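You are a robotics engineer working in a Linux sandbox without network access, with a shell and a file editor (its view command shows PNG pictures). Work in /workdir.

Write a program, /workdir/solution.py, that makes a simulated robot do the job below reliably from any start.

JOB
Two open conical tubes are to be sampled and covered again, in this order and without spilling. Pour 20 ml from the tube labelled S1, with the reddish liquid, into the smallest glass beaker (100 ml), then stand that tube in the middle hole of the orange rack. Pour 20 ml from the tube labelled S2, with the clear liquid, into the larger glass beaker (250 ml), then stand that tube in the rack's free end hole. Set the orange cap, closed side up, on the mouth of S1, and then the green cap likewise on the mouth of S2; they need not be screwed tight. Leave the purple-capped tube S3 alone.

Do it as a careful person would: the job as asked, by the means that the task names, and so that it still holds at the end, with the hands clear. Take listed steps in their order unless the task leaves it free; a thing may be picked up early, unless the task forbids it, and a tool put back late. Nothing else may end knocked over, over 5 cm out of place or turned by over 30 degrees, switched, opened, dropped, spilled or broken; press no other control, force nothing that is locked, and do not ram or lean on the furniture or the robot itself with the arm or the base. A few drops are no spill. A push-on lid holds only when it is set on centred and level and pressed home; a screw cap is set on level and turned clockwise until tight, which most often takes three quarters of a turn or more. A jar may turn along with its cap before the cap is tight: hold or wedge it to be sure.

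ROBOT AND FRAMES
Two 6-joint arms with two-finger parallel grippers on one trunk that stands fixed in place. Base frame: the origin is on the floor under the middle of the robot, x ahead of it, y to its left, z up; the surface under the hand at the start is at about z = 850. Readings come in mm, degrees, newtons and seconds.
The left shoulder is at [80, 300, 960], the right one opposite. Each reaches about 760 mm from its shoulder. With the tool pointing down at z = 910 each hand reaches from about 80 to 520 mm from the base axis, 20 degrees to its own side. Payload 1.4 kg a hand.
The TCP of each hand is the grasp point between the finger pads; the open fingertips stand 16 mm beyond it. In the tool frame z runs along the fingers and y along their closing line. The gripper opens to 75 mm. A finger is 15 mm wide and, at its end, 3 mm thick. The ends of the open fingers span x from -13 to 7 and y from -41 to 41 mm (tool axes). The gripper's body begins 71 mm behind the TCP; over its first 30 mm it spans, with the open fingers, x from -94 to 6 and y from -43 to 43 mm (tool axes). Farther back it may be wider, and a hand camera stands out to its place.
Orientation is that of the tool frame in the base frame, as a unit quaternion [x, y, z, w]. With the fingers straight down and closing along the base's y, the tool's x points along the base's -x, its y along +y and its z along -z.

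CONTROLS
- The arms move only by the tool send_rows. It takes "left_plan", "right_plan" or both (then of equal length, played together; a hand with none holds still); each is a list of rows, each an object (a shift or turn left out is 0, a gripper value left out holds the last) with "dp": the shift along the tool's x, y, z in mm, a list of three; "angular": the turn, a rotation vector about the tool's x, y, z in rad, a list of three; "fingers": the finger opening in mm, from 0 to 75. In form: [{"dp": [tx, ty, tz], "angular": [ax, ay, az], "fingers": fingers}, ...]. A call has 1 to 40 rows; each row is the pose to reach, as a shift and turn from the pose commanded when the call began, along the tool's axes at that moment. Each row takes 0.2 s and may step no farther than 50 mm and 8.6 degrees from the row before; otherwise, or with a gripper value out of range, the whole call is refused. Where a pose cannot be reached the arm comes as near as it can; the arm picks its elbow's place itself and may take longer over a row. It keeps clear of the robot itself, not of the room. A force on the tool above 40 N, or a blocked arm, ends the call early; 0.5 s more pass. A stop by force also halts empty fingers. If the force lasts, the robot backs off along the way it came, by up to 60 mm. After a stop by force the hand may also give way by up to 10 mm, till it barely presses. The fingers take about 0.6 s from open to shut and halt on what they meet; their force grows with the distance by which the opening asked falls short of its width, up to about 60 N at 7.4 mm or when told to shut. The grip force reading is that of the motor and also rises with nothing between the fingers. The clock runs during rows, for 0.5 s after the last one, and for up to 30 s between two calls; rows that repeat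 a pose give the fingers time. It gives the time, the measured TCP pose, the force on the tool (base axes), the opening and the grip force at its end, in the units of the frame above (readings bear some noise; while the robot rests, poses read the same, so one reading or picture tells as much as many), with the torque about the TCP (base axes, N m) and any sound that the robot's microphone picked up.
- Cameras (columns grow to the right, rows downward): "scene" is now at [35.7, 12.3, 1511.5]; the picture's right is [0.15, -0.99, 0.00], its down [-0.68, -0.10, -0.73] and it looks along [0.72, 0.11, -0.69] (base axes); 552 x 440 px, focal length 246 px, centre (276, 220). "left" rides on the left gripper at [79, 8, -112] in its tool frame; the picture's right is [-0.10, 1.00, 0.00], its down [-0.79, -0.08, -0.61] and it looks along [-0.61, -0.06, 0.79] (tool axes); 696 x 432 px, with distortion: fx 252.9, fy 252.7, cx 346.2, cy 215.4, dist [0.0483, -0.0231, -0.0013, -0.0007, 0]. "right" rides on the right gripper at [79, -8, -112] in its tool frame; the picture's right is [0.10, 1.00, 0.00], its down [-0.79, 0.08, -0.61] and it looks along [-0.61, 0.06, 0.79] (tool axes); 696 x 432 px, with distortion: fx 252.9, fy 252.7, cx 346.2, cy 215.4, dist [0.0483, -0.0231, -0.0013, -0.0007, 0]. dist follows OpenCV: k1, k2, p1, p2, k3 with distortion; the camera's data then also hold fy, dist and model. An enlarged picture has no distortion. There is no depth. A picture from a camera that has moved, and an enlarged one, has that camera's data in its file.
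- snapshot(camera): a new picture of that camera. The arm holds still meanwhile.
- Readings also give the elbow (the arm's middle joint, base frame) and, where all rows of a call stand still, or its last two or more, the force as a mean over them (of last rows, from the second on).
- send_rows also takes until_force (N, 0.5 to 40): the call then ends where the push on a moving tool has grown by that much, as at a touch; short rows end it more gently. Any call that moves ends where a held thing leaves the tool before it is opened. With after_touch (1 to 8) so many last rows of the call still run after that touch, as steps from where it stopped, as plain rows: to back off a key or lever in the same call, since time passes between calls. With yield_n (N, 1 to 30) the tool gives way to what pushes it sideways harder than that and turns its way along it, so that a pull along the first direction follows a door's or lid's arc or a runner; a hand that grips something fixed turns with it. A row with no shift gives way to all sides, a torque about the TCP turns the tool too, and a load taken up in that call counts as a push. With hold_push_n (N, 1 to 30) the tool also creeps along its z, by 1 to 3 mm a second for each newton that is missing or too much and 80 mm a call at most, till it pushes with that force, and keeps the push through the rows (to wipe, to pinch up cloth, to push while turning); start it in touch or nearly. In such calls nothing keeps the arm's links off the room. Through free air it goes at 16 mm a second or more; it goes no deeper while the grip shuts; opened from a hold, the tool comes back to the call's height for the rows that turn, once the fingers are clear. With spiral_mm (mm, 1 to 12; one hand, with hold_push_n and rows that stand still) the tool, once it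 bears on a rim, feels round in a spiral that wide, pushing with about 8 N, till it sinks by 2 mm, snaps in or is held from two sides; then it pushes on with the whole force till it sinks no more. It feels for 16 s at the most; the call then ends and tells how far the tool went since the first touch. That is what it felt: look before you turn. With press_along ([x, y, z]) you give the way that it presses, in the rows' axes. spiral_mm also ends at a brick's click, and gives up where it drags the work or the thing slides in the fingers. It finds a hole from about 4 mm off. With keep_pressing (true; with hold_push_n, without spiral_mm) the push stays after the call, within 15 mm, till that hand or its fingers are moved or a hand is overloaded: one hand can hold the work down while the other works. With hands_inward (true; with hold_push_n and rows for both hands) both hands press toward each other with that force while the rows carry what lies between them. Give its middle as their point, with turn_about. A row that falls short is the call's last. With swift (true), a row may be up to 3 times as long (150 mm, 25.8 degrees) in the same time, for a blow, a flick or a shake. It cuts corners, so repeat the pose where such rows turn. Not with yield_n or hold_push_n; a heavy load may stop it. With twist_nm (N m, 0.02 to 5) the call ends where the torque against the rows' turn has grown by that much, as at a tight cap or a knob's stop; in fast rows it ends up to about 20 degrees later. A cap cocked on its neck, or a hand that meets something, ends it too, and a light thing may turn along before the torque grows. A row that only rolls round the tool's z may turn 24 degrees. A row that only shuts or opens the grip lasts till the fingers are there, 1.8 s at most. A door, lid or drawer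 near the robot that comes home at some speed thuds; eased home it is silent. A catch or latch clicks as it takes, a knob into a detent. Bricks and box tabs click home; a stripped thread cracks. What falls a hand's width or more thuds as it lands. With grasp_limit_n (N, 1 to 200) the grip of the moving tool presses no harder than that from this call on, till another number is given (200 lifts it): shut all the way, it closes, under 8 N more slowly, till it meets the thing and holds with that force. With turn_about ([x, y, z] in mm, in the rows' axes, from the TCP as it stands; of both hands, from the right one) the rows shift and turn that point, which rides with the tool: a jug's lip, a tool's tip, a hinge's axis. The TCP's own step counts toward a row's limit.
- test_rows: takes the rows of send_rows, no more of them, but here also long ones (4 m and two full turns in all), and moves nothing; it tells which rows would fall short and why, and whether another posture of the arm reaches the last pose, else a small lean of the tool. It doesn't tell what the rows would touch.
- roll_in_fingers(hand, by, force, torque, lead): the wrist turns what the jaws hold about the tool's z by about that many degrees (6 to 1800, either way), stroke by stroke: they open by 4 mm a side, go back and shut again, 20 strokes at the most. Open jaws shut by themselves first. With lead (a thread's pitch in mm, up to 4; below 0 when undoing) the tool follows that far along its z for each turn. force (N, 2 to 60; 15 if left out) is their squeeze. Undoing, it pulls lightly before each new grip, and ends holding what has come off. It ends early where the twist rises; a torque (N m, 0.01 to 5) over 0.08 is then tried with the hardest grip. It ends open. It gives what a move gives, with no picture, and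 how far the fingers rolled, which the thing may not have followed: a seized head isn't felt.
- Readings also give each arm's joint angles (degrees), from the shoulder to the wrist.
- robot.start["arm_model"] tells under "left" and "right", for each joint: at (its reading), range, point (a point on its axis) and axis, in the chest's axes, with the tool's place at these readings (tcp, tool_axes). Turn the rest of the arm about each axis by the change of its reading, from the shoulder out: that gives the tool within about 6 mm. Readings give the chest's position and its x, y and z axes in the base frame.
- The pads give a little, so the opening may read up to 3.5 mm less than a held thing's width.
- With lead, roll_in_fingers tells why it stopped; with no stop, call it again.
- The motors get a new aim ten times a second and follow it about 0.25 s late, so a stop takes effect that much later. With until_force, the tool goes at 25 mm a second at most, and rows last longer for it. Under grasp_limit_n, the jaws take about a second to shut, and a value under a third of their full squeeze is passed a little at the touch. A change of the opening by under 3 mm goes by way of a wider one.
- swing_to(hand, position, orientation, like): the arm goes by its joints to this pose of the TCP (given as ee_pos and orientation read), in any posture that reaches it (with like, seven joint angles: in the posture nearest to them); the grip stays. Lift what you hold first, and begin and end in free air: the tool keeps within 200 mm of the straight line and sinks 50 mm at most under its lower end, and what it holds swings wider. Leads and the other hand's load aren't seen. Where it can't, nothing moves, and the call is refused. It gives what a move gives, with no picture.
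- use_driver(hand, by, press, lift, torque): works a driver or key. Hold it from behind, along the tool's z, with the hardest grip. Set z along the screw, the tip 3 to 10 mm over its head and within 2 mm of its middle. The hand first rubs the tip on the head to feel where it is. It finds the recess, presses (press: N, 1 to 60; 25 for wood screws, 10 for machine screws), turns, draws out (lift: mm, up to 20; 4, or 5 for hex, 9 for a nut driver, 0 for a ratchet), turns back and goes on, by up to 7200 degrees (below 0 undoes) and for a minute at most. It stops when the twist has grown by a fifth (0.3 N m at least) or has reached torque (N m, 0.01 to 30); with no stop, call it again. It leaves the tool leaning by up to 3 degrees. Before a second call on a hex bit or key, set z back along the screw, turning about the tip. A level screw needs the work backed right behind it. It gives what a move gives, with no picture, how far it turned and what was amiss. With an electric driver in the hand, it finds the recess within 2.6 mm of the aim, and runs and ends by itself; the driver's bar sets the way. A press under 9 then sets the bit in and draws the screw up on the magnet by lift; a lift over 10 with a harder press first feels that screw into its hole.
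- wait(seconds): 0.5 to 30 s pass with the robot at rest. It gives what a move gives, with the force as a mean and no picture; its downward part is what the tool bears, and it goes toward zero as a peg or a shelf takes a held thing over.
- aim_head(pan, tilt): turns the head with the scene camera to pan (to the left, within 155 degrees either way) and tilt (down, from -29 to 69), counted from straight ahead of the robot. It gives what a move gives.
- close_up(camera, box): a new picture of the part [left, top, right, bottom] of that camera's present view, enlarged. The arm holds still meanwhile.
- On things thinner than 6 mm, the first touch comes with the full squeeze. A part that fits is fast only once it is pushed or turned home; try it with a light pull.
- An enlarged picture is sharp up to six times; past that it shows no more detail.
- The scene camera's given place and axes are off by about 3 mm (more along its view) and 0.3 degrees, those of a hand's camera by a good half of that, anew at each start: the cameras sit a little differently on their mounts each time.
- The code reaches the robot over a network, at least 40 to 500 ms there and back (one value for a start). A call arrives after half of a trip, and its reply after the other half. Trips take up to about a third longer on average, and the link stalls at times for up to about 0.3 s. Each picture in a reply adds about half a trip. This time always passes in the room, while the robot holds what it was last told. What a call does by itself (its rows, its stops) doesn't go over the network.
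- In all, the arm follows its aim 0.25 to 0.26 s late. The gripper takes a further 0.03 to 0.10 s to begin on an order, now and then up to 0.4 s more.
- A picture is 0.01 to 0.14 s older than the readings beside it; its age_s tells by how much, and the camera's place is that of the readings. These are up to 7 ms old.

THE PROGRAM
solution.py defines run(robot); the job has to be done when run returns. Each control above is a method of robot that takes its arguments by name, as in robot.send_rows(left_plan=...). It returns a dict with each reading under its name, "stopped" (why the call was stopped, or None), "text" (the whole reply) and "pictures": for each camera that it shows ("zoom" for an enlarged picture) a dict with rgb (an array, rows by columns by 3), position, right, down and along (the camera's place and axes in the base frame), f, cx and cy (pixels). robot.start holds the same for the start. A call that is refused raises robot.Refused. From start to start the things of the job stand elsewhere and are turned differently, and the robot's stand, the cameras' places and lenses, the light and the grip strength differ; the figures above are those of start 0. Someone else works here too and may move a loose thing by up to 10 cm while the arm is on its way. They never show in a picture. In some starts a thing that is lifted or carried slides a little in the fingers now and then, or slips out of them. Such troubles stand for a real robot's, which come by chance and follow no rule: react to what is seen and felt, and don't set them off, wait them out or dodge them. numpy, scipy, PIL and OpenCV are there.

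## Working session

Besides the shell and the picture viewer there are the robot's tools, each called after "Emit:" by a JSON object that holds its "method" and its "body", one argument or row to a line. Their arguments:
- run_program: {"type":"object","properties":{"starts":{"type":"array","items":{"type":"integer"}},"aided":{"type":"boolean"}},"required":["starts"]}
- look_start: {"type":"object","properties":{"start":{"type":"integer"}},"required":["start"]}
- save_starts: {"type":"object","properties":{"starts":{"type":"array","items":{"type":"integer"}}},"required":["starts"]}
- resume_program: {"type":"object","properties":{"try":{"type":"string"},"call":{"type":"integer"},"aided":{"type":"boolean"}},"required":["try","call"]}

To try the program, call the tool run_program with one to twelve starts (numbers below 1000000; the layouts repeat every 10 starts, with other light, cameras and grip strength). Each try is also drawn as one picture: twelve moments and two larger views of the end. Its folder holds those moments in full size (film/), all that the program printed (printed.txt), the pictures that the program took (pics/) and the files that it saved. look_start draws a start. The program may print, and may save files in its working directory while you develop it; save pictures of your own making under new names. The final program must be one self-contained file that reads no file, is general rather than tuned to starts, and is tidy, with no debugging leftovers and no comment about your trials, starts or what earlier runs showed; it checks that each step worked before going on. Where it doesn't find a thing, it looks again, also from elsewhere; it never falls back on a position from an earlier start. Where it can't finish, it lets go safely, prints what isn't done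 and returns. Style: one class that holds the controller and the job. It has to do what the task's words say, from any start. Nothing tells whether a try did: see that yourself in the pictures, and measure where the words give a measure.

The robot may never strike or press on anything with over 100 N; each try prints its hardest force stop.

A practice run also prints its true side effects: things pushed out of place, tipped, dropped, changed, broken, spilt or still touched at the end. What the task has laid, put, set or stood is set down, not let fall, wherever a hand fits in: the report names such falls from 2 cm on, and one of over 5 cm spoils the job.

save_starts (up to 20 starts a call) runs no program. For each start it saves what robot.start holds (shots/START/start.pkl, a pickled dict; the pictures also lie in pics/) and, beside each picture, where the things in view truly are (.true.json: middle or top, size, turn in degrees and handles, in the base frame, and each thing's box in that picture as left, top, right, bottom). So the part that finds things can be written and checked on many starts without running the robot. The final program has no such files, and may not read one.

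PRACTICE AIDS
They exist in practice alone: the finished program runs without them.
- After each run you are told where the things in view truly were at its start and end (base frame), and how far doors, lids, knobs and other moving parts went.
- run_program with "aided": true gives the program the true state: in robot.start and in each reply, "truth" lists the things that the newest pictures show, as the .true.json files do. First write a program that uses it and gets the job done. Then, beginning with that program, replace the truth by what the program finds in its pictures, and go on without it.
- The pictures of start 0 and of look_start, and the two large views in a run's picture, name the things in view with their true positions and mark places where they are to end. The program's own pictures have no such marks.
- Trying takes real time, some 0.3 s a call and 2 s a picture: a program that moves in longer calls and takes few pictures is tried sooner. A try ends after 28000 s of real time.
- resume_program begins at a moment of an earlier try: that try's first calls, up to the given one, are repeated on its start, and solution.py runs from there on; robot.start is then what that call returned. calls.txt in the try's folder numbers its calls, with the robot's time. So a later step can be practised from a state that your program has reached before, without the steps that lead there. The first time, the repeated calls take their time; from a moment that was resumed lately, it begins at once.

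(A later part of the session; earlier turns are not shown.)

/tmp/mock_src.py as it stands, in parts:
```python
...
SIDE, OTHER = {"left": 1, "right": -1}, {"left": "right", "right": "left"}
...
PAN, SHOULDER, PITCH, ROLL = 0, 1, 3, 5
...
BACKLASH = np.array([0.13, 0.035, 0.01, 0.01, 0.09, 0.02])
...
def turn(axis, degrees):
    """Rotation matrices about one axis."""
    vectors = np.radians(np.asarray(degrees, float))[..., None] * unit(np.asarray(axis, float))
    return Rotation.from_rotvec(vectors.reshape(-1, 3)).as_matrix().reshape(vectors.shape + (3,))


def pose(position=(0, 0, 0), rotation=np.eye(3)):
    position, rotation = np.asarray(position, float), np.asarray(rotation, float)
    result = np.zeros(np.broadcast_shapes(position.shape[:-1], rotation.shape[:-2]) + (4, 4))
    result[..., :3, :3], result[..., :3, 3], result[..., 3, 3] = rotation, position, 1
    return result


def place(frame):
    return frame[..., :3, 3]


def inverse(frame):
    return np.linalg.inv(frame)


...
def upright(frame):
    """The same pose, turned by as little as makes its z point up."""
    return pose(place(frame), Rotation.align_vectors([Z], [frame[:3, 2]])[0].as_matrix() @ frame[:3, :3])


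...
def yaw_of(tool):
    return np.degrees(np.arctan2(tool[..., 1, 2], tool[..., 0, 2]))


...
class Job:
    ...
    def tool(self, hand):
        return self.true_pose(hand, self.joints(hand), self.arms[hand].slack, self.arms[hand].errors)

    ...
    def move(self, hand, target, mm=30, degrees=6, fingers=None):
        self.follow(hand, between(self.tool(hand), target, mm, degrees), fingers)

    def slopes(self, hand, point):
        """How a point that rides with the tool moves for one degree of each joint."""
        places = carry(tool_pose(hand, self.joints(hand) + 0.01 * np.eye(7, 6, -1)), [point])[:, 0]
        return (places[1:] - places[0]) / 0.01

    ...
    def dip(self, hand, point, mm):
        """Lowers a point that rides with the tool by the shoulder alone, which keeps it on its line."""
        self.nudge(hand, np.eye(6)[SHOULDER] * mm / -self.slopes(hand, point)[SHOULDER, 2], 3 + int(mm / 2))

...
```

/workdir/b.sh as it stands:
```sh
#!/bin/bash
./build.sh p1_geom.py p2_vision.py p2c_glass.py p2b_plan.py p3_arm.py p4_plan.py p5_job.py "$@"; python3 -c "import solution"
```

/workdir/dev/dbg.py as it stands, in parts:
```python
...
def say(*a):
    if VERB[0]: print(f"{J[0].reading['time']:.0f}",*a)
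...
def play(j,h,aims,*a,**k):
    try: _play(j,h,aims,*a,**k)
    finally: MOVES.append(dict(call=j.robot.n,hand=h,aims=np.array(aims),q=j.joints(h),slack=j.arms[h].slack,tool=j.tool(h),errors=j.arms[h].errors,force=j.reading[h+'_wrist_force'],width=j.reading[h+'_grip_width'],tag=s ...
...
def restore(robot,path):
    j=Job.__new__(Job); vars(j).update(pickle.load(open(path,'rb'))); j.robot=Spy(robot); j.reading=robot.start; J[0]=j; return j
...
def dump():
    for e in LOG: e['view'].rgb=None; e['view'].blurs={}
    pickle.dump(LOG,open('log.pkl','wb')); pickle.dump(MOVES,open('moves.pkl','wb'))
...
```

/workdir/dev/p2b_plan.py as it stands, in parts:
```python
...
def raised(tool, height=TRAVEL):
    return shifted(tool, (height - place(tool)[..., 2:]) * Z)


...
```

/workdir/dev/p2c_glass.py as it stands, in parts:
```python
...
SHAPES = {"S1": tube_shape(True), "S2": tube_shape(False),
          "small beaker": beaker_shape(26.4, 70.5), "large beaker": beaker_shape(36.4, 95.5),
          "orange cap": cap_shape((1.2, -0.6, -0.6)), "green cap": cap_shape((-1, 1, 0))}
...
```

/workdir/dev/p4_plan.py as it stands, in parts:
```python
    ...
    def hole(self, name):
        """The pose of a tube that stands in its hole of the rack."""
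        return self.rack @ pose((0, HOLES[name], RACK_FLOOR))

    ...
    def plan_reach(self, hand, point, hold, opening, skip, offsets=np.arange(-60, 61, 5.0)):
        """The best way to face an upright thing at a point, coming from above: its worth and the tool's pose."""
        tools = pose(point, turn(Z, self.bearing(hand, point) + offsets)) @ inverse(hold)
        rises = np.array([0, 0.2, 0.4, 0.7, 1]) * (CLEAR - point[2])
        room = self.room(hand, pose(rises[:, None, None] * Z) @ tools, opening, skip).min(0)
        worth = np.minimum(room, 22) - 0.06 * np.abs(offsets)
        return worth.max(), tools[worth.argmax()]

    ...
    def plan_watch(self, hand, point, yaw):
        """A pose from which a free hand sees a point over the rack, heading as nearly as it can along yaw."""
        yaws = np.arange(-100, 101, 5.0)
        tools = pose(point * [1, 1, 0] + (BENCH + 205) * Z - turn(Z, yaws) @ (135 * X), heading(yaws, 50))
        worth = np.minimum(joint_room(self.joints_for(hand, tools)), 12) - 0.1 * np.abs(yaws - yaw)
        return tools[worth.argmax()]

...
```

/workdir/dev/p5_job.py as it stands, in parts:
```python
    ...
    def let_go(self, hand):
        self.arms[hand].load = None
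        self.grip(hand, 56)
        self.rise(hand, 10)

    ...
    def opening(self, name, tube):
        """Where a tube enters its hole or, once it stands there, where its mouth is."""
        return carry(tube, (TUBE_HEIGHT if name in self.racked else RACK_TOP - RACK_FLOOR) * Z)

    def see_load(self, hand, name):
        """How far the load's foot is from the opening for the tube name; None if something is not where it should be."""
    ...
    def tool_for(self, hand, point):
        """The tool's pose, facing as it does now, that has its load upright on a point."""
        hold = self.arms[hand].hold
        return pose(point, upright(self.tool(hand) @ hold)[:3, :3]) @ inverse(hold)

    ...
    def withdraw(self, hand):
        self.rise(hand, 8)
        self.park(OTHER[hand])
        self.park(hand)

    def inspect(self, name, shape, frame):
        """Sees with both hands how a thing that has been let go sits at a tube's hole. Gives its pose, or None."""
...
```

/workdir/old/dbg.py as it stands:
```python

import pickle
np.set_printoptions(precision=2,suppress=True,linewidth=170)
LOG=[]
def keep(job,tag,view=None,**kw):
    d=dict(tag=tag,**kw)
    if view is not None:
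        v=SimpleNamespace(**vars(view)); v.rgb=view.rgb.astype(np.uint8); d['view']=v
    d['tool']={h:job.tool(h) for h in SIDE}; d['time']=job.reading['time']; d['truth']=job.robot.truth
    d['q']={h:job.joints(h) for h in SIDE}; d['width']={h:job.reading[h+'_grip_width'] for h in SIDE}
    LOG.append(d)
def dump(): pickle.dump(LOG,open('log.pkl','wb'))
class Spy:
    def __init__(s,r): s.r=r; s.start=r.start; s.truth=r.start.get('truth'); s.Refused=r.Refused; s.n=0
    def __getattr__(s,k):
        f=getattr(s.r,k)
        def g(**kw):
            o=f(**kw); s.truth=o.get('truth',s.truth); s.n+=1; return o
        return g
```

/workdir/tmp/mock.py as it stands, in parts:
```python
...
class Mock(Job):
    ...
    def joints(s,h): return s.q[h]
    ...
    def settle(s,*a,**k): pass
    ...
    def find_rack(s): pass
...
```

View /workdir/tmp/m.png

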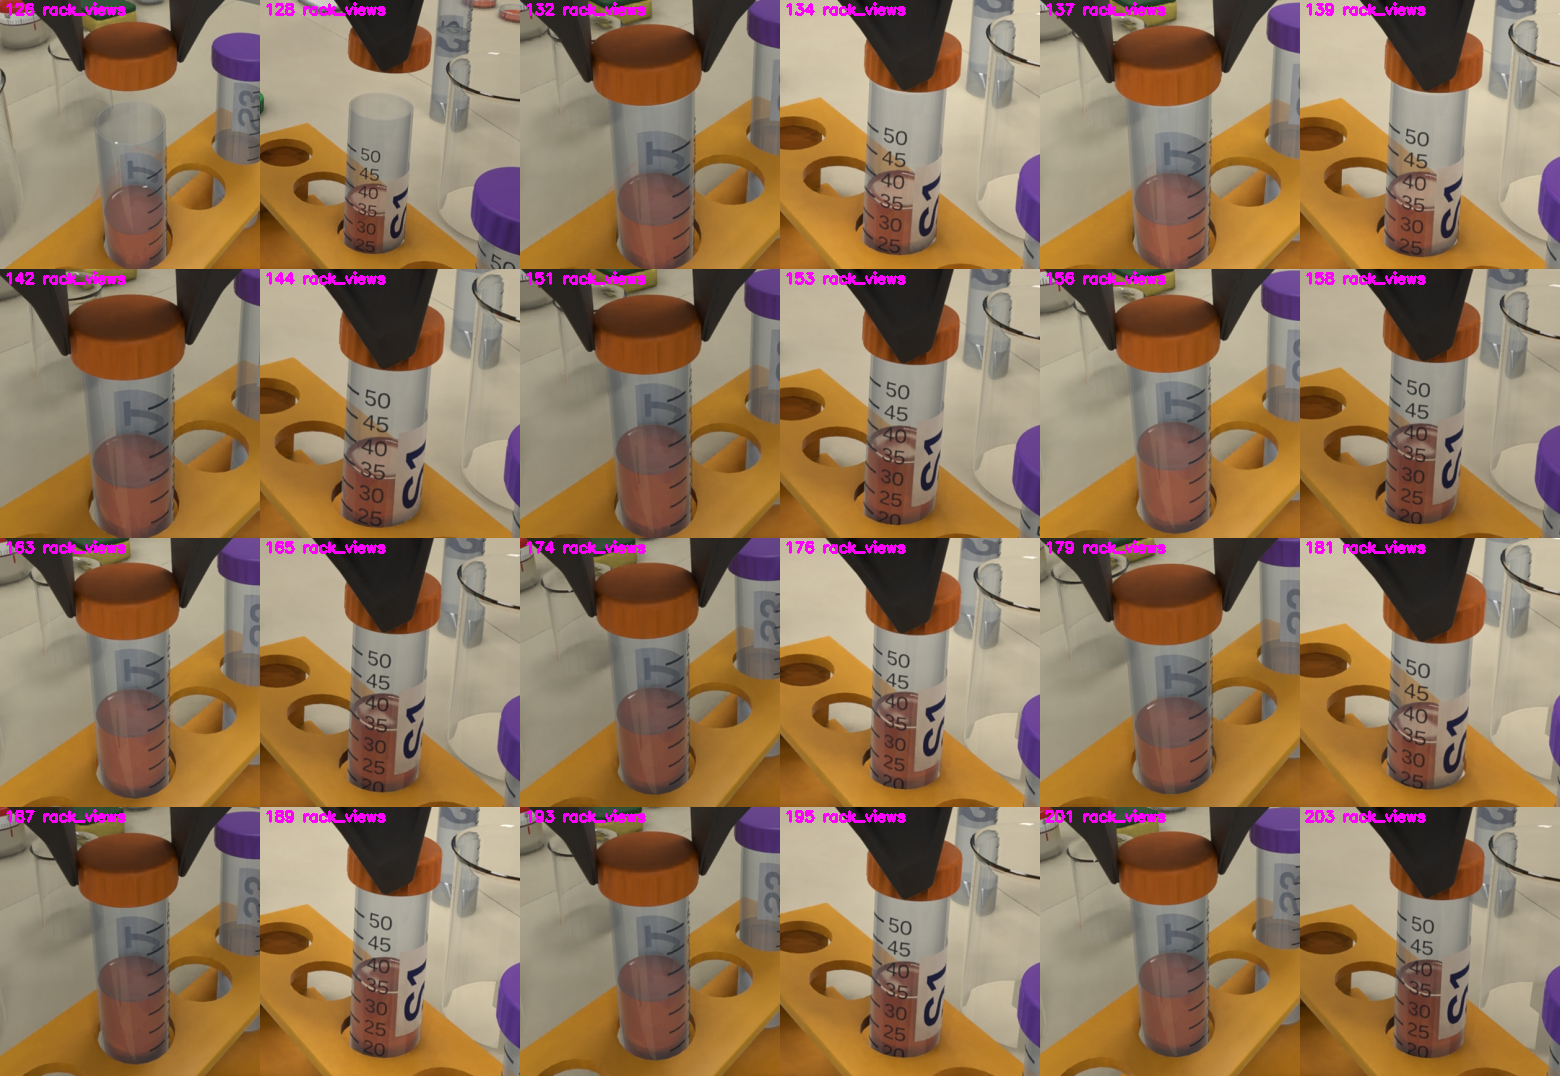

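```bash
cd /workdir && for s in 30 35; do echo == $s; grep -n -A70 'take .* orange cap' runs/018_start$s/printed.txt | grep -v spot | cut -c1-170; done
```

```text
== 30
70:444 take left orange cap True 34.2 15.3
71-451 266 held l orange cap 0.65 d [ 0.6 -0.5  2.9  0.8  0.8] err [0.9 3.  1.4] 1 1.6
72-451 266 see_load l top 0.93 d [-1.6  1.8] err [1.8 3.4 0.3] 0 
73-451    miss [ 2.  -1.2 21.8]
74-464 279 held l orange cap 0.71 d [ 0.2 -0.  -0.1 -0.5 -0.3] err [1.6 2.4 0.6] 2 1.5
75-464 279 see_load l top 0.89 d [-1.9  1.6] err [1.5 3.2 0.3] 0 
76-464    miss [-0.1  0.2  4. ]
77-468 ENTER -0.6 [-3.4, 2.5, 0.7]
78-488 294 held l orange cap 0.62 d [-0.3  0.1  0.   0.8  0.2] err [1.2 3.4 1.4] 0 1.3
79-488 294 see_load l top 0.94 d [-1.6  1.8] err [1.8 3.3 0.3] 0 
80-488    miss [ 1.4 -1.8 20.8]
81-500 307 held l orange cap 0.70 d [ 0.2 -0.   0.1 -0.7 -0. ] err [1.6 2.7 0.8] 2 0.9
82-500 307 see_load l top 0.89 d [-1.8  1.6] err [1.7 3.1 0.3] 0 
83-500    miss [0.9 0.5 5.2]
84-508 316 held l orange cap 0.71 d [-0.1  0.   0.1 -0.3 -0.1] err [1.4 2.3 0.6] 3 2.1
85-508 316 see_load l top 0.89 d [-1.8  1.4] err [1.6 3.  0.3] 0 
86-508    miss [-0.4 -0.9  4. ]
87-517 327 held l orange cap 0.71 d [ 0.1  0.  -0.1  0.2  0.1] err [0.8 2.3 0.6] 2 1.6
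88-517 327 see_load l top 0.89 d [-1.9  1.5] err [1.5 3.1 0.3] 0 
89-517    miss [ 0.1 -0.9  4. ]
90-521 ENTER -0.8 [1.3, 0.1, 3.6]
91-541 342 held l orange cap 0.64 d [-0.1  0.  -0.   0.5  0. ] err [0.8 3.1 1.3] 0 1.1
92-541 342 see_load l top 0.93 d [-1.7  1.5] err [1.7 3.1 0.3] 0 
93-541    miss [ 2.2 -1.9 22.7]
94-556 357 held l orange cap 0.67 d [-0.2  0.   0.1 -0.1  0.2] err [0.9 3.1 1.2] 2 2.5
95-556 357 see_load l top 0.90 d [-1.2  1.6] err [2.2 3.1 0.3] 0 
96-556    miss [ 2.9 -0.9  5.6]
97-562 365 held l orange cap 0.69 d [ 0.   0.  -0.1 -0.   0.1] err [1.  3.  0.8] 1 1.6
98-562 365 see_load l top 0.89 d [-1.9  1.6] err [1.5 3.1 0.3] 0 
99-562    miss [ 0.6 -0.   3.2]
100-566 ENTER -1.8 [-3.7, 3.4, 0.7]
101-586 380 held l orange cap 0.65 d [-0.   0.  -0.   0.1  0.3] err [1.5 2.4 0.8] 1 0.7
102-586 380 see_load l top 0.93 d [-1.6  1.4] err [1.9 3.  0.3] 0 
103-586    miss [ 1.6 -2.4 20.2]
104-594 389 held l orange cap 0.70 d [ 0.2  0.   0.  -0.3 -0.3] err [1.4 3.2 0.4] 1 0.2
105-594 389 see_load l top 0.89 d [-1.7  1.5] err [1.7 3.  0.3] 0 
106-594    miss [-0.3  0.2  3.8]
107-598 ENTER 3.9 [-3.3, 3.5, -0.1]
108-624 401 inspect l orange cap 0.88 d [-2.2  0.3  0.2 -0.  -0.4] err [1.3 2.8 0.7] 0 0.4
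109-624 INSPECT S1 (array([-2.2,  0.3,  0.2]), np.float64(0.4))
113-650 take left green cap True 34.0 14.4
114-657 429 held l green cap 0.57 d [-2.5 -0.4  1.1  0.2  1. ] err [1.9 3.  1.1] 0 1.1
115-657 429 see_load l top 0.90 d [-1.8  0.3] err [2.1 2.9 0.3] 0 
116-657    miss [ 1.7  1.2 22.5]
117-661 434 held l green cap 0.59 d [-0.  -0.  -0.  -0.1  0. ] err [1.8 3.5 0.9] 1 0.1
118-661 434 see_load l top 0.86 d [-1.5  0.5] err [2.4 3.1 0.3] 0 
119-661    miss [0.3 0.4 4.3]
120-665 ENTER 4.2 [-6.7, 5.1, -0.1]
121-691 446 inspect l green cap 0.72 d [-0.8  0.8  0.2  0.1  0.3] err [2.3 3.4 0.8] 0 0.3
122-691 INSPECT S2 (array([-0.8,  0.8,  0.2]), np.float64(0.3))
123-Both tubes are sampled, in the rack and covered.
124-691 calls 450
== 35
90:570 take left orange cap True 34.4 15.3
91-578 362 held l orange cap 0.66 d [-0.5 -0.2  1.7  0.4  0.9] err [ 1.7 -1.7  1.1] 1 1.6
92-578 362 see_load l top 0.95 d [-1.9 -0.8] err [ 2.7 -1.5  0.3] 0 
93-578    miss [ 2.   0.9 23.6]
94-584 369 held l orange cap 0.66 d [ 0.1  0.1  0.2 -0.5 -0.3] err [ 1.5 -1.7  0.4] 1 1.3
95-584 369 see_load l top 0.92 d [-1.9 -1. ] err [ 2.8 -1.8  0.3] 0 
96-584    miss [0.8 0.1 3.9]
97-588 375 held l orange cap 0.66 d [-0.4  0.1  0.1 -0.1  0.4] err [ 1.3 -2.4  0.3] 1 0.8
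98-588 375 see_load l top 0.92 d [-1.9 -1. ] err [ 2.7 -1.7  0.3] 0 
99-588    miss [-0.4  0.4  4.8]
100-592 ENTER -1.6 [-1.9, 1.7, 3.7]
101-611 390 held l orange cap 0.70 d [ 0.1 -0.1 -5.2  0.1  0.9] err [ 1.2 -2.2  1.5] 1 1.5
102-611 390 see_load l top 0.95 d [-1.9 -0.8] err [ 2.8 -1.5  0.3] 0 
103-611    miss [ 1.4  1.4 15.9]
104-615 395 held l orange cap 0.71 d [ 0.1 -0.  -0.  -0.2 -0.5] err [ 1.  -1.5  1. ] 0 0.7
105-615 395 see_load l top 0.92 d [-2. -1.] err [ 2.7 -1.7  0.3] 0 
106-615    miss [0.4 0.1 4.4]
107-619 ENTER -0.8 [-2.4, 2.1, 2.1]
108-638 410 held l orange cap 0.70 d [ 0.2 -0.1 -0.1 -0.1  0.7] err [ 1.9 -2.1  0.9] 1 1.0
109-638 410 see_load l top 0.94 d [-1.6 -0.9] err [ 3.1 -1.6  0.3] 0 
110-638    miss [ 0.8  0.6 21.3]
111-646 419 held l orange cap 0.72 d [-0.1  0.1 -0.  -0.3 -0.1] err [ 2.  -2.1  0.4] 0 0.5
112-646 419 see_load l top 0.92 d [-1.5 -1.1] err [ 3.1 -1.8  0.3] 0 
113-646    miss [-0.  -0.4  3.9]
114-650 ENTER 3.5 [-1.7, 1.5, 0.6]
115-676 431 inspect l orange cap 0.85 d [-3.1  0.1  0.6 -0.1 -0.3] err [ 1.6 -1.6  1.1] 0 0.3
116-676 INSPECT S1 (array([-3.1,  0.1,  0.6]), np.float64(0.3))
120-701 take left green cap True 34.4 15.2
121-709 458 held l green cap 0.55 d [-0.6 -0.1  0.7 -0.2  1.1] err [ 1.8 -1.5  1.4] 1 1.3
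122-709 458 see_load l top 0.87 d [0.5 0.9] err [ 1.8 -0.8  0.2] 0 
123-709    miss [-1.2  0.3 20.9]
124-713 463 held l green cap 0.51 d [ 0.3  0.1 -0.1 -0.8 -0.4] err [ 1.7 -1.4  1.1] 1 1.2
125-713 463 see_load l top 0.84 d [0.5 0.7] err [ 1.9 -1.   0.2] 0 
126-713    miss [-0.2 -0.5  3.6]
127-717 ENTER -0.2 [-3.5, 0.3, 2.5]
128-735 479 rack_views (46, 0.53) [-1.   4.  -1.   0.3  0.1  0.3]
129-735 478 held l green cap 0.55 d [-0.4 -0.2  0.2  0.2  0.9] err [ 1.8 -1.4  1. ] 1 0.8
130-735 478 see_load l top 0.81 d [0.3 1. ] err [ 1.7 -0.6  0.2] 0 
131-735    miss [-0.  -0.7 23.4]
132-742 487 rack_views (45, 0.53) [-1.1  3.8 -0.8  0.3  0.   0.3]
133-742 486 held l green cap 0.55 d [ 0.6  0.1 -0.3  0.  -0.5] err [ 2.  -1.2  0.1] 3 1.6
134-742 486 see_load l top 0.78 d [0.2 0.7] err [ 1.7 -1.   0.2] 0 
135-742    miss [0.5 0.8 3.6]
136-745 492 rack_views (46, 0.54) [-1.   3.7 -0.8  0.2  0.1  0.3]
137-745 491 held l green cap 0.52 d [ 0.   0.   0.1 -0.4 -0.2] err [ 2.3 -1.3  0.7] 2 1.3
138-745 491 see_load l top 0.77 d [0.3 0.9] err [ 1.8 -0.7  0.2] 0 
139-745    miss [-0.4 -0.6  4.2]
140-749 ENTER 3.8 [-3.6, 1.7, -0.4]
141-775 503 inspect l green cap 0.68 d [-0.9  1.2  0.6  0.  -0.1] err [ 2.2 -0.9  0.2] 0 0.1
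142-775 INSPECT S2 (array([-0.9,  1.2,  0.6]), np.float64(0.1))
143-Both tubes are sampled, in the rack and covered.
144-775 calls 507
```

```bash
cd /workdir && ls runs/021_start41/*.pkl && cat > dev/e12.py <<'E'
ANGLE=0
def run(robot):
    j=restore(robot,'/workdir/runs/021_start41/job_121.pkl'); h='left'; a=j.arms[h]; u=turn(Z,ANGLE)@X
    try:
        goal=j.opening('S1',j.hole('S1'))
        w,T=j.plan_reach(h,goal,a.hold,56,['S1'],-SIDE[h]*np.arange(-20,41,5.0)); j.move(h,raised(T,a.travel),20)
        j.move('right',j.plan_watch('right',goal,yaw_of(T)+90),fingers=75); say('yaw',yaw_of(T))
        j.move(h,j.tool_for(h,goal+22*Z),8); VERB[0]=False; m=j.see_load(h,'S1'); goal=place(j.tool(h)@a.hold)-m
        for r in (3,2.3,1.7,1.3,1,.7,.4,0,0,0):
            VERB[0]=False
            for look in range(4):
                T=j.tool_for(h,goal+4*Z+r*u)
                if look==0: j.move(h,T,4)
                j.settle(h,T,place(a.hold),.55); m=j.see_load(h,'S1'); goal=place(j.tool(h)@a.hold)-m
                if np.linalg.norm((m-r*u)[:2])<.5+.1*look: break
            F=j.tool(h)@a.hold; q0=j.joints(h); n0=list(NOTE)
            j.dip(h,place(a.hold),m[2]+8); d=place(j.tool(h)@a.hold)-goal; m2=j.see_load(h,'S1'); VERB[0]=True
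            say(r,'before',m,'tilt',np.degrees(F[:2,2]),n0[1],'| model',d,'seen',m2,NOTE[1],'dq',(j.joints(h)-q0).round(1),j.reading[h+'_wrist_force'])
            if m2[2]<-1.5: break
    finally: dump()
E
./b.sh dbg.py e12.py
```

```text
runs/021_start41/job_121.pkl
runs/021_start41/job_58.pkl
runs/021_start41/log.pkl
runs/021_start41/moves.pkl
```

Emit:
{"method": "resume_program", "body": {
  "try": "021_start41",
  "call": 121,
  "aided": true
}}

```text
start 41: the program ran to its end; ended at 331 s after 108 calls; force stops 0; side effects: sample/cap is still touched; picture: runs/022_start41/film.png
truly, at the start (base frame, mm): sample tube middle [504.0, -146.0, 906.0], turned -13.0 degrees; beaker middle [588.0, -86.0, 886.0], turned -41.0 degrees; tube rack hole 3 top [430.0, 0.0, 854.0], turned -90.0 degrees; sample tube middle [623.0, 158.0, 906.0], turned 54.0 degrees; beaker middle [555.0, 37.0, 898.0], turned 23.0 degrees; tube rack hole 1 top [430.0, 84.0, 854.0], turned -90.0 degrees; tube cap middle [460.0, 180.0, 856.0], turned -90.0 degrees; tube cap middle [480.0, 250.0, 856.0], turned -90.0 degrees; sample tube middle [430.0, -84.0, 910.0], turned -90.0 degrees; tube cap middle [430.0, -84.0, 964.0], turned -90.0 degrees; tube rack middle [430.0, 0.0, 877.0], turned -90.0 degrees; tip drawer middle [575.0, 500.0, 716.0], slid to 0.0 (shut 0.0, open 380.0); sponge middle [750.0, -240.0, 866.0]; lab cleaner bottle trigger middle [743.0, -345.0, 1030.0], turned to -0.0 degrees (shut 0.0, open 20.0); lab cleaner bottle middle [770.0, -360.0, 962.0], turned -30.0 degrees; pipette stand middle [740.0, 500.0, 959.0], turned -90.0 degrees
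truly, at the end (base frame, mm): sample tube middle [433.0, -2.0, 911.0], turned -68.0 degrees; beaker middle [588.0, -86.0, 886.0], turned -41.0 degrees; tube rack hole 3 top [431.0, 0.0, 854.0], turned -90.0 degrees; sample tube middle [623.0, 158.0, 906.0], turned 54.0 degrees; beaker middle [555.0, 37.0, 898.0], turned 23.0 degrees; tube rack hole 1 top [431.0, 84.0, 854.0], turned -90.0 degrees; tube cap middle [433.0, -2.0, 969.0], turned -70.0 degrees; tube cap middle [480.0, 250.0, 856.0], turned -90.0 degrees; tube cap middle [431.0, -85.0, 964.0], turned -90.0 degrees; tube rack middle [431.0, 0.0, 877.0], turned -90.0 degrees; sample tube middle [431.0, -85.0, 910.0], turned -90.0 degrees; dial middle [780.0, -130.0, 898.0], turned to 0.0 degrees (shut 0.0, open 355.0); kitchen timer middle [780.0, -130.0, 867.0], turned -90.0 degrees; sponge middle [750.0, -240.0, 866.0]
truly, parts that move: tip drawer slides from 0 (shut) to 380 (open) mm: 0 at the start, 0 to 0 on the way, 0 at the end; lab cleaner bottle trigger turns from 0 (shut) to 20 (open) degrees: -0 at the start, -0 to -0 on the way, -0 at the end; dial turns from 0 (shut) to 355 (open) degrees: 0 at the start, 0 to 0 on the way, 0 at the end
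223 yaw -38.71278388433524
236 3 before [ 2.9 -0.3  3.5] tilt [0.2 0. ] top 0.86 [-0.1 -0. ] | model [ 4.2 -1.   1.5] seen [ 3.6 -0.7  1.6] top 0.85 [ 0.3 -0.5] dq [-0.1  0.3  0.  -0.3 -0.   0.2] [-3.3, 1.6, 2.7]
248 2.3 before [2.5 0.2 5.4] tilt [-0.2  0.7] top 0.86 [-0.1 -0.1] | model [ 3.9 -0.8  1.6] seen [ 3.3 -0.8  1.7] top 0.85 [ 0.  -0.4] dq [ 0.   0.8 -0.3 -0.1 -0.   0. ] [-3.1, 1.9, 2.4]
269 1.7 before [1.2 0.2 3.8] tilt [0.2 0.3] top 0.86 [ 0.  -0.1] | model [ 2.6 -0.8  1.3] seen [ 2.3 -0.6  1.4] top 0.86 [ 0.2 -0.2] dq [-0.   0.6 -0.4 -0.  -0.   0. ] [-2.6, 3.0, 2.4]
285 1.3 before [ 1.5 -0.4  4. ] tilt [-0.6  0.1] top 0.85 [ 0.1 -0.2] | model [ 3.9 -2.1  1.5] seen [ 3.5 -1.9  1.7] top 0.84 [ 0.2 -0.4] dq [-0.   0.7 -0.3 -0.4  0.   0.1] [-1.2, 1.0, 3.4]
308 1 before [ 1.  -0.3  4. ] tilt [0.7 0.9] top 0.85 [ 0.3 -0.2] | model [ 1.6 -0.8  1.7] seen [ 1.  -0.4  1.1] top 0.85 [ 0.4 -0.9] dq [-0.   0.5 -0.3  0.1  0.  -0. ] [-3.1, 2.2, 3.4]
329 0.7 before [0.3 0.3 3.1] tilt [-1.2 -1.1] top 0.85 [ 0.  -0.4] | model [ 0.6 -0.6 -2.8] seen [-0.7  0.4 -3.1] top 0.75 [-0.1 -2.1] dq [ 0.   0.7  0.2 -0.4  0.2 -0. ] [3.0, -2.1, 3.9]
```

```bash
cd /workdir && cat > dev/e12.py <<'E'
OFF=np.array([1.0,1.2,0])
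def feel(self,hand,goal):
    arm,joints,way=self.arms[hand],[PAN,PITCH],np.zeros(2)
    band=(arm.lead[1]-arm.lead[0])[joints]/2+BACKLASH[joints]
    for stroke in range(24):
        miss=goal-place(self.tool(hand)@arm.hold); say(stroke,-miss,self.reading[hand+'_wrist_force'])
        if miss[2]>0.5: return True
        across=miss+turn(Z,155*stroke)@X*(1+stroke/12)
        change=np.linalg.solve(self.slopes(hand,place(arm.hold))[joints,:2].T,across[:2])
        aims=np.tile(arm.aim,(7,1))
        aims[:,joints]+=(np.sign(change)-way)*band+np.linspace(0*change,change,7)
        way=np.sign(change); self.play(hand,aims)
def run(robot):
    j=restore(robot,'/workdir/runs/021_start41/job_121.pkl'); h='left'; a=j.arms[h]
    try:
        goal=j.opening('S1',j.hole('S1'))
        w,T=j.plan_reach(h,goal,a.hold,56,['S1'],-SIDE[h]*np.arange(-20,41,5.0)); j.move(h,raised(T,a.travel),20)
        j.move('right',j.plan_watch('right',goal,yaw_of(T)+90),fingers=75); say('yaw',yaw_of(T),(a.lead*10))
        j.move(h,j.tool_for(h,goal+22*Z),8); VERB[0]=False; m=j.see_load(h,'S1'); goal=place(j.tool(h)@a.hold)-m
        T=j.tool_for(h,goal+4*Z+OFF); j.move(h,T,8); j.settle(h,T,place(a.hold),.55); VERB[0]=True; m=j.see_load(h,'S1'); goal=place(j.tool(h)@a.hold)-m
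        j.dip(h,place(a.hold),m[2]+3); feel(j,h,goal); j.see_load(h,'S1')
    finally: dump()
E
./b.sh dbg.py e12.py
```

```text
(no output)
```

Emit:
{"method": "resume_program", "body": {
  "try": "021_start41",
  "call": 121,
  "aided": true
}}

```text
start 41: the program ran to its end; ended at 296 s after 44 calls; force stops 0; side effects: sample/cap is still touched; picture: runs/023_start41/film.png
truly, at the start (base frame, mm): sample tube middle [504.0, -146.0, 906.0], turned -13.0 degrees; beaker middle [588.0, -86.0, 886.0], turned -41.0 degrees; tube rack hole 3 top [430.0, 0.0, 854.0], turned -90.0 degrees; sample tube middle [623.0, 158.0, 906.0], turned 54.0 degrees; beaker middle [555.0, 37.0, 898.0], turned 23.0 degrees; tube rack hole 1 top [430.0, 84.0, 854.0], turned -90.0 degrees; tube cap middle [460.0, 180.0, 856.0], turned -90.0 degrees; tube cap middle [480.0, 250.0, 856.0], turned -90.0 degrees; sample tube middle [430.0, -84.0, 910.0], turned -90.0 degrees; tube cap middle [430.0, -84.0, 964.0], turned -90.0 degrees; tube rack middle [430.0, 0.0, 877.0], turned -90.0 degrees; tip drawer middle [575.0, 500.0, 716.0], slid to 0.0 (shut 0.0, open 380.0); sponge middle [750.0, -240.0, 866.0]; lab cleaner bottle trigger middle [743.0, -345.0, 1030.0], turned to -0.0 degrees (shut 0.0, open 20.0); lab cleaner bottle middle [770.0, -360.0, 962.0], turned -30.0 degrees; pipette stand middle [740.0, 500.0, 959.0], turned -90.0 degrees
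truly, at the end (base frame, mm): sample tube middle [431.0, -1.0, 910.0], turned -70.0 degrees; beaker middle [588.0, -86.0, 886.0], turned -41.0 degrees; tube rack hole 3 top [430.0, 0.0, 854.0], turned -90.0 degrees; sample tube middle [623.0, 158.0, 906.0], turned 54.0 degrees; beaker middle [555.0, 37.0, 898.0], turned 23.0 degrees; tube rack hole 1 top [430.0, 84.0, 854.0], turned -90.0 degrees; tube cap middle [433.0, 0.0, 973.0], turned -68.0 degrees; tube cap middle [480.0, 250.0, 856.0], turned -90.0 degrees; tube cap middle [430.0, -84.0, 964.0], turned -90.0 degrees; tube rack middle [430.0, 0.0, 877.0], turned -90.0 degrees; sample tube middle [430.0, -84.0, 910.0], turned -90.0 degrees; dial middle [780.0, -130.0, 898.0], turned to 0.0 degrees (shut 0.0, open 355.0); kitchen timer middle [780.0, -130.0, 867.0], turned -90.0 degrees; sponge middle [750.0, -240.0, 866.0]
truly, parts that move: tip drawer slides from 0 (shut) to 380 (open) mm: 0 at the start, 0 to 0 on the way, 0 at the end; lab cleaner bottle trigger turns from 0 (shut) to 20 (open) degrees: -0 at the start, -0 to -0 on the way, -0 at the end; pipette plunger slides from 0 (shut) to 14 (open) mm: -0 at the start, -0 to -0 on the way, -0 at the end; dial turns from 0 (shut) to 355 (open) degrees: 0 at the start, 0 to 0 on the way, 0 at the end
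223 yaw -38.71278388433524 [[-1.6 -6.8 -5.2 -6.  -3.3 -3.7]
 [ 1.8  6.5  3.7  0.5  3.2  2.2]]
233   13 orange 0.67 d [-0.  -0.   0.  -0.6 -0. ] lean 0.6 top 0.86 [-0.1 -0.1] miss [1.6 0.9 3.4]
238 0 [2.1 0.5 1.3] [-3.8, 2.9, -0.2]
241 1 [ 1.3 -1.3  1.1] [-4.0, 3.6, 0.7]
243 2 [ 1.2 -1.3  0.9] [2.9, -2.8, 3.7]
245 3 [1.  0.  0.8] [-2.2, 1.3, 1.4]
248 4 [ 1.7 -0.1  0.3] [2.9, -1.8, 4.5]
250 5 [ 0.2 -1.6  0.4] [1.6, 0.7, 3.5]
252 6 [1.4 0.2 0.6] [-0.6, 0.1, 3.2]
254 7 [-0.3 -1.1  0.4] [1.6, -0.7, 3.9]
257 8 [ 1.  -0.2  0.8] [-1.8, 0.8, 1.9]
259 9 [-0.4 -0.5  0.2] [2.6, -1.2, 4.1]
261 10 [1.3 0.1 0.4] [-2.2, 1.4, 1.2]
264 11 [0.6 0.7 0. ] [-1.4, -0.4, 3.2]
266 12 [-1.7 -1.4  0.4] [0.1, 0.4, 1.7]
268 13 [1.5 1.  0.7] [2.3, -1.2, 2.9]
270 14 [-2.5 -1.4  0.3] [1.1, -0.5, 4.8]
273 15 [0.6 1.4 0.8] [-5.4, 3.9, -0.6]
275 16 [-0.8  0.2  0.3] [1.6, 0.4, 3.8]
277 17 [ 0.3 -0.6  0.7] [-3.0, 2.0, 1.4]
279 18 [0.4 1.  0.4] [2.6, -2.1, 3.8]
282 19 [-0.8 -0.6  0.6] [-1.5, 3.2, 1.1]
284 20 [0.1 0.4 0.6] [-0.9, 0.3, 0.8]
286 21 [-0.9 -0.6  0.3] [1.7, -0.1, 3.1]
289 22 [1.1 0.7 0.7] [-2.2, -0.5, 1.8]
291 23 [-0.4 -0.   0.4] [2.0, -1.4, 2.6]
293   42 orange 0.69 d [-0.3  0.   0.3 -0.4  0.6] lean 0.8 top 0.85 [-0.5 -0.5] miss [1.  1.  1.1]
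```

```bash
cd /workdir && cat > dev/e12.py <<'E'
OFF=np.array([-1.2,1.3,0]); TILT=10
def tool_for(j,h,p,tilt):
    hold=j.arms[h].hold; return pose(p,upright(j.tool(h)@hold)[:3,:3]@turn(Y,-tilt))@inverse(hold)
def run(robot):
    j=restore(robot,'/workdir/runs/021_start41/job_121.pkl'); h='left'; a=j.arms[h]
    try:
        goal=j.opening('S1',j.hole('S1'))
        w,T=j.plan_reach(h,goal,a.hold,56,['S1'],-SIDE[h]*np.arange(-20,41,5.0)); j.move(h,raised(T,a.travel),20)
        j.move('right',j.plan_watch('right',goal,yaw_of(T)+90),fingers=75); off=turn(Z,yaw_of(T))@OFF; say('off',off)
        j.move(h,tool_for(j,h,goal+22*Z,TILT),8); VERB[0]=False; m=j.see_load(h,'S1'); goal=place(j.tool(h)@a.hold)-m
        T=tool_for(j,h,goal+7*Z+off,TILT); j.move(h,T,8); j.settle(h,T,place(a.hold),.55); VERB[0]=True; m=j.see_load(h,'S1'); goal=place(j.tool(h)@a.hold)-m
        j.dip(h,place(a.hold),m[2]+4); say('dip',place(j.tool(h)@a.hold)-goal,j.reading[h+'_wrist_force']); j.see_load(h,'S1')
        j.move(h,tool_for(j,h,goal-6*Z,0),1,1.5); say('level',place(j.tool(h)@a.hold)-goal,j.reading[h+'_wrist_force']); j.see_load(h,'S1')
        j.let_go(h); j.withdraw(h); j.find_rack(); j.inspect('S1',SHAPES['orange cap'],pose(j.opening('S1',j.hole('S1'))-4*Z))
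    finally: dump()
E
./b.sh dbg.py e12.py
```

```text
(no output)
```

Emit:
{"method": "resume_program", "body": {
  "try": "021_start41",
  "call": 121,
  "aided": true
}}

```text
start 41: the program ran to its end; ended at 273 s after 35 calls; force stops 0; side effects: none; picture: runs/024_start41/film.png
truly, at the start (base frame, mm): sample tube middle [504.0, -146.0, 906.0], turned -13.0 degrees; beaker middle [588.0, -86.0, 886.0], turned -41.0 degrees; tube rack hole 3 top [430.0, 0.0, 854.0], turned -90.0 degrees; sample tube middle [623.0, 158.0, 906.0], turned 54.0 degrees; beaker middle [555.0, 37.0, 898.0], turned 23.0 degrees; tube rack hole 1 top [430.0, 84.0, 854.0], turned -90.0 degrees; tube cap middle [460.0, 180.0, 856.0], turned -90.0 degrees; tube cap middle [480.0, 250.0, 856.0], turned -90.0 degrees; sample tube middle [430.0, -84.0, 910.0], turned -90.0 degrees; tube cap middle [430.0, -84.0, 964.0], turned -90.0 degrees; tube rack middle [430.0, 0.0, 877.0], turned -90.0 degrees; tip drawer middle [575.0, 500.0, 716.0], slid to 0.0 (shut 0.0, open 380.0); sponge middle [750.0, -240.0, 866.0]; lab cleaner bottle trigger middle [743.0, -345.0, 1030.0], turned to -0.0 degrees (shut 0.0, open 20.0); lab cleaner bottle middle [770.0, -360.0, 962.0], turned -30.0 degrees; pipette stand middle [740.0, 500.0, 959.0], turned -90.0 degrees
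truly, at the end (base frame, mm): sample tube middle [435.0, -1.0, 910.0], turned -60.0 degrees; beaker middle [588.0, -86.0, 886.0], turned -41.0 degrees; tube rack hole 3 top [433.0, -1.0, 854.0], turned -90.0 degrees; sample tube middle [623.0, 158.0, 906.0], turned 54.0 degrees; beaker middle [555.0, 37.0, 898.0], turned 23.0 degrees; tube rack hole 1 top [434.0, 83.0, 854.0], turned -90.0 degrees; tube cap middle [435.0, -1.0, 968.0], turned -68.0 degrees; tube cap middle [480.0, 250.0, 856.0], turned -90.0 degrees; tube cap middle [433.0, -85.0, 964.0], turned -90.0 degrees; sample tube middle [433.0, -85.0, 910.0], turned -90.0 degrees; lab cleaner bottle trigger middle [743.0, -345.0, 1030.0], turned to -0.0 degrees (shut 0.0, open 20.0); tube rack middle [433.0, -1.0, 877.0], turned -90.0 degrees; pipette plunger middle [740.0, 500.0, 1096.0], slid to -0.0 (shut 0.0, open 14.0); hand pipette middle [740.0, 500.0, 985.0], turned -90.0 degrees; lab cleaner bottle middle [770.0, -360.0, 962.0], turned -30.0 degrees; tip drawer middle [575.0, 500.0, 716.0], slid to 0.0 (shut 0.0, open 380.0)
truly, parts that move: tip drawer slides from 0 (shut) to 380 (open) mm: 0 at the start, 0 to 0 on the way, 0 at the end; lab cleaner bottle trigger turns from 0 (shut) to 20 (open) degrees: -0 at the start, -0 to -0 on the way, -0 at the end; pipette plunger slides from 0 (shut) to 14 (open) mm: -0 at the start, -0 to -0 on the way, -0 at the end; dial turns from 0 (shut) to 355 (open) degrees: 0 at the start, 0 to 0 on the way, 0 at the end
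223 off [-0.1  1.8  0. ]
230   10 orange 0.69 d [ 0.2  0.   0.1 -0.7 -0.2] lean 10.1 top 0.86 [-0.2 -0.1] miss [-0.3  1.6  6.9]
235 dip [ 1.6 -0.1  2.1] [-4.2, 2.0, 0.0]
235   15 orange 0.69 d [ 0.1 -0.  -0.  -0.2 -0.2] lean 10.2 top 0.86 [ 0.5 -1.4] miss [0.5 0.7 1.6]
241 level [ 2.8 -2.7 -2.8] [-4.8, 4.2, -2.5]
241   20 orange 0.68 d [-0.7 -0.1  0.2  0.2  2.1] lean 1.2 top 0.78 [ 0.4 -1. ] miss [-0.9 -0.1 -3.2]
256 27 find_rack (164, 0.78) [ 3.3 -0.9  0.   0.   0.  -0.3]
273 31 inspect l orange cap 0.86 d [-1.1  0.1  0.5 -0.  -0.4] err [0.3 1.6 1.1] 0
273 INSPECT S1 [-1.1  0.1  0.5] 0.4
```

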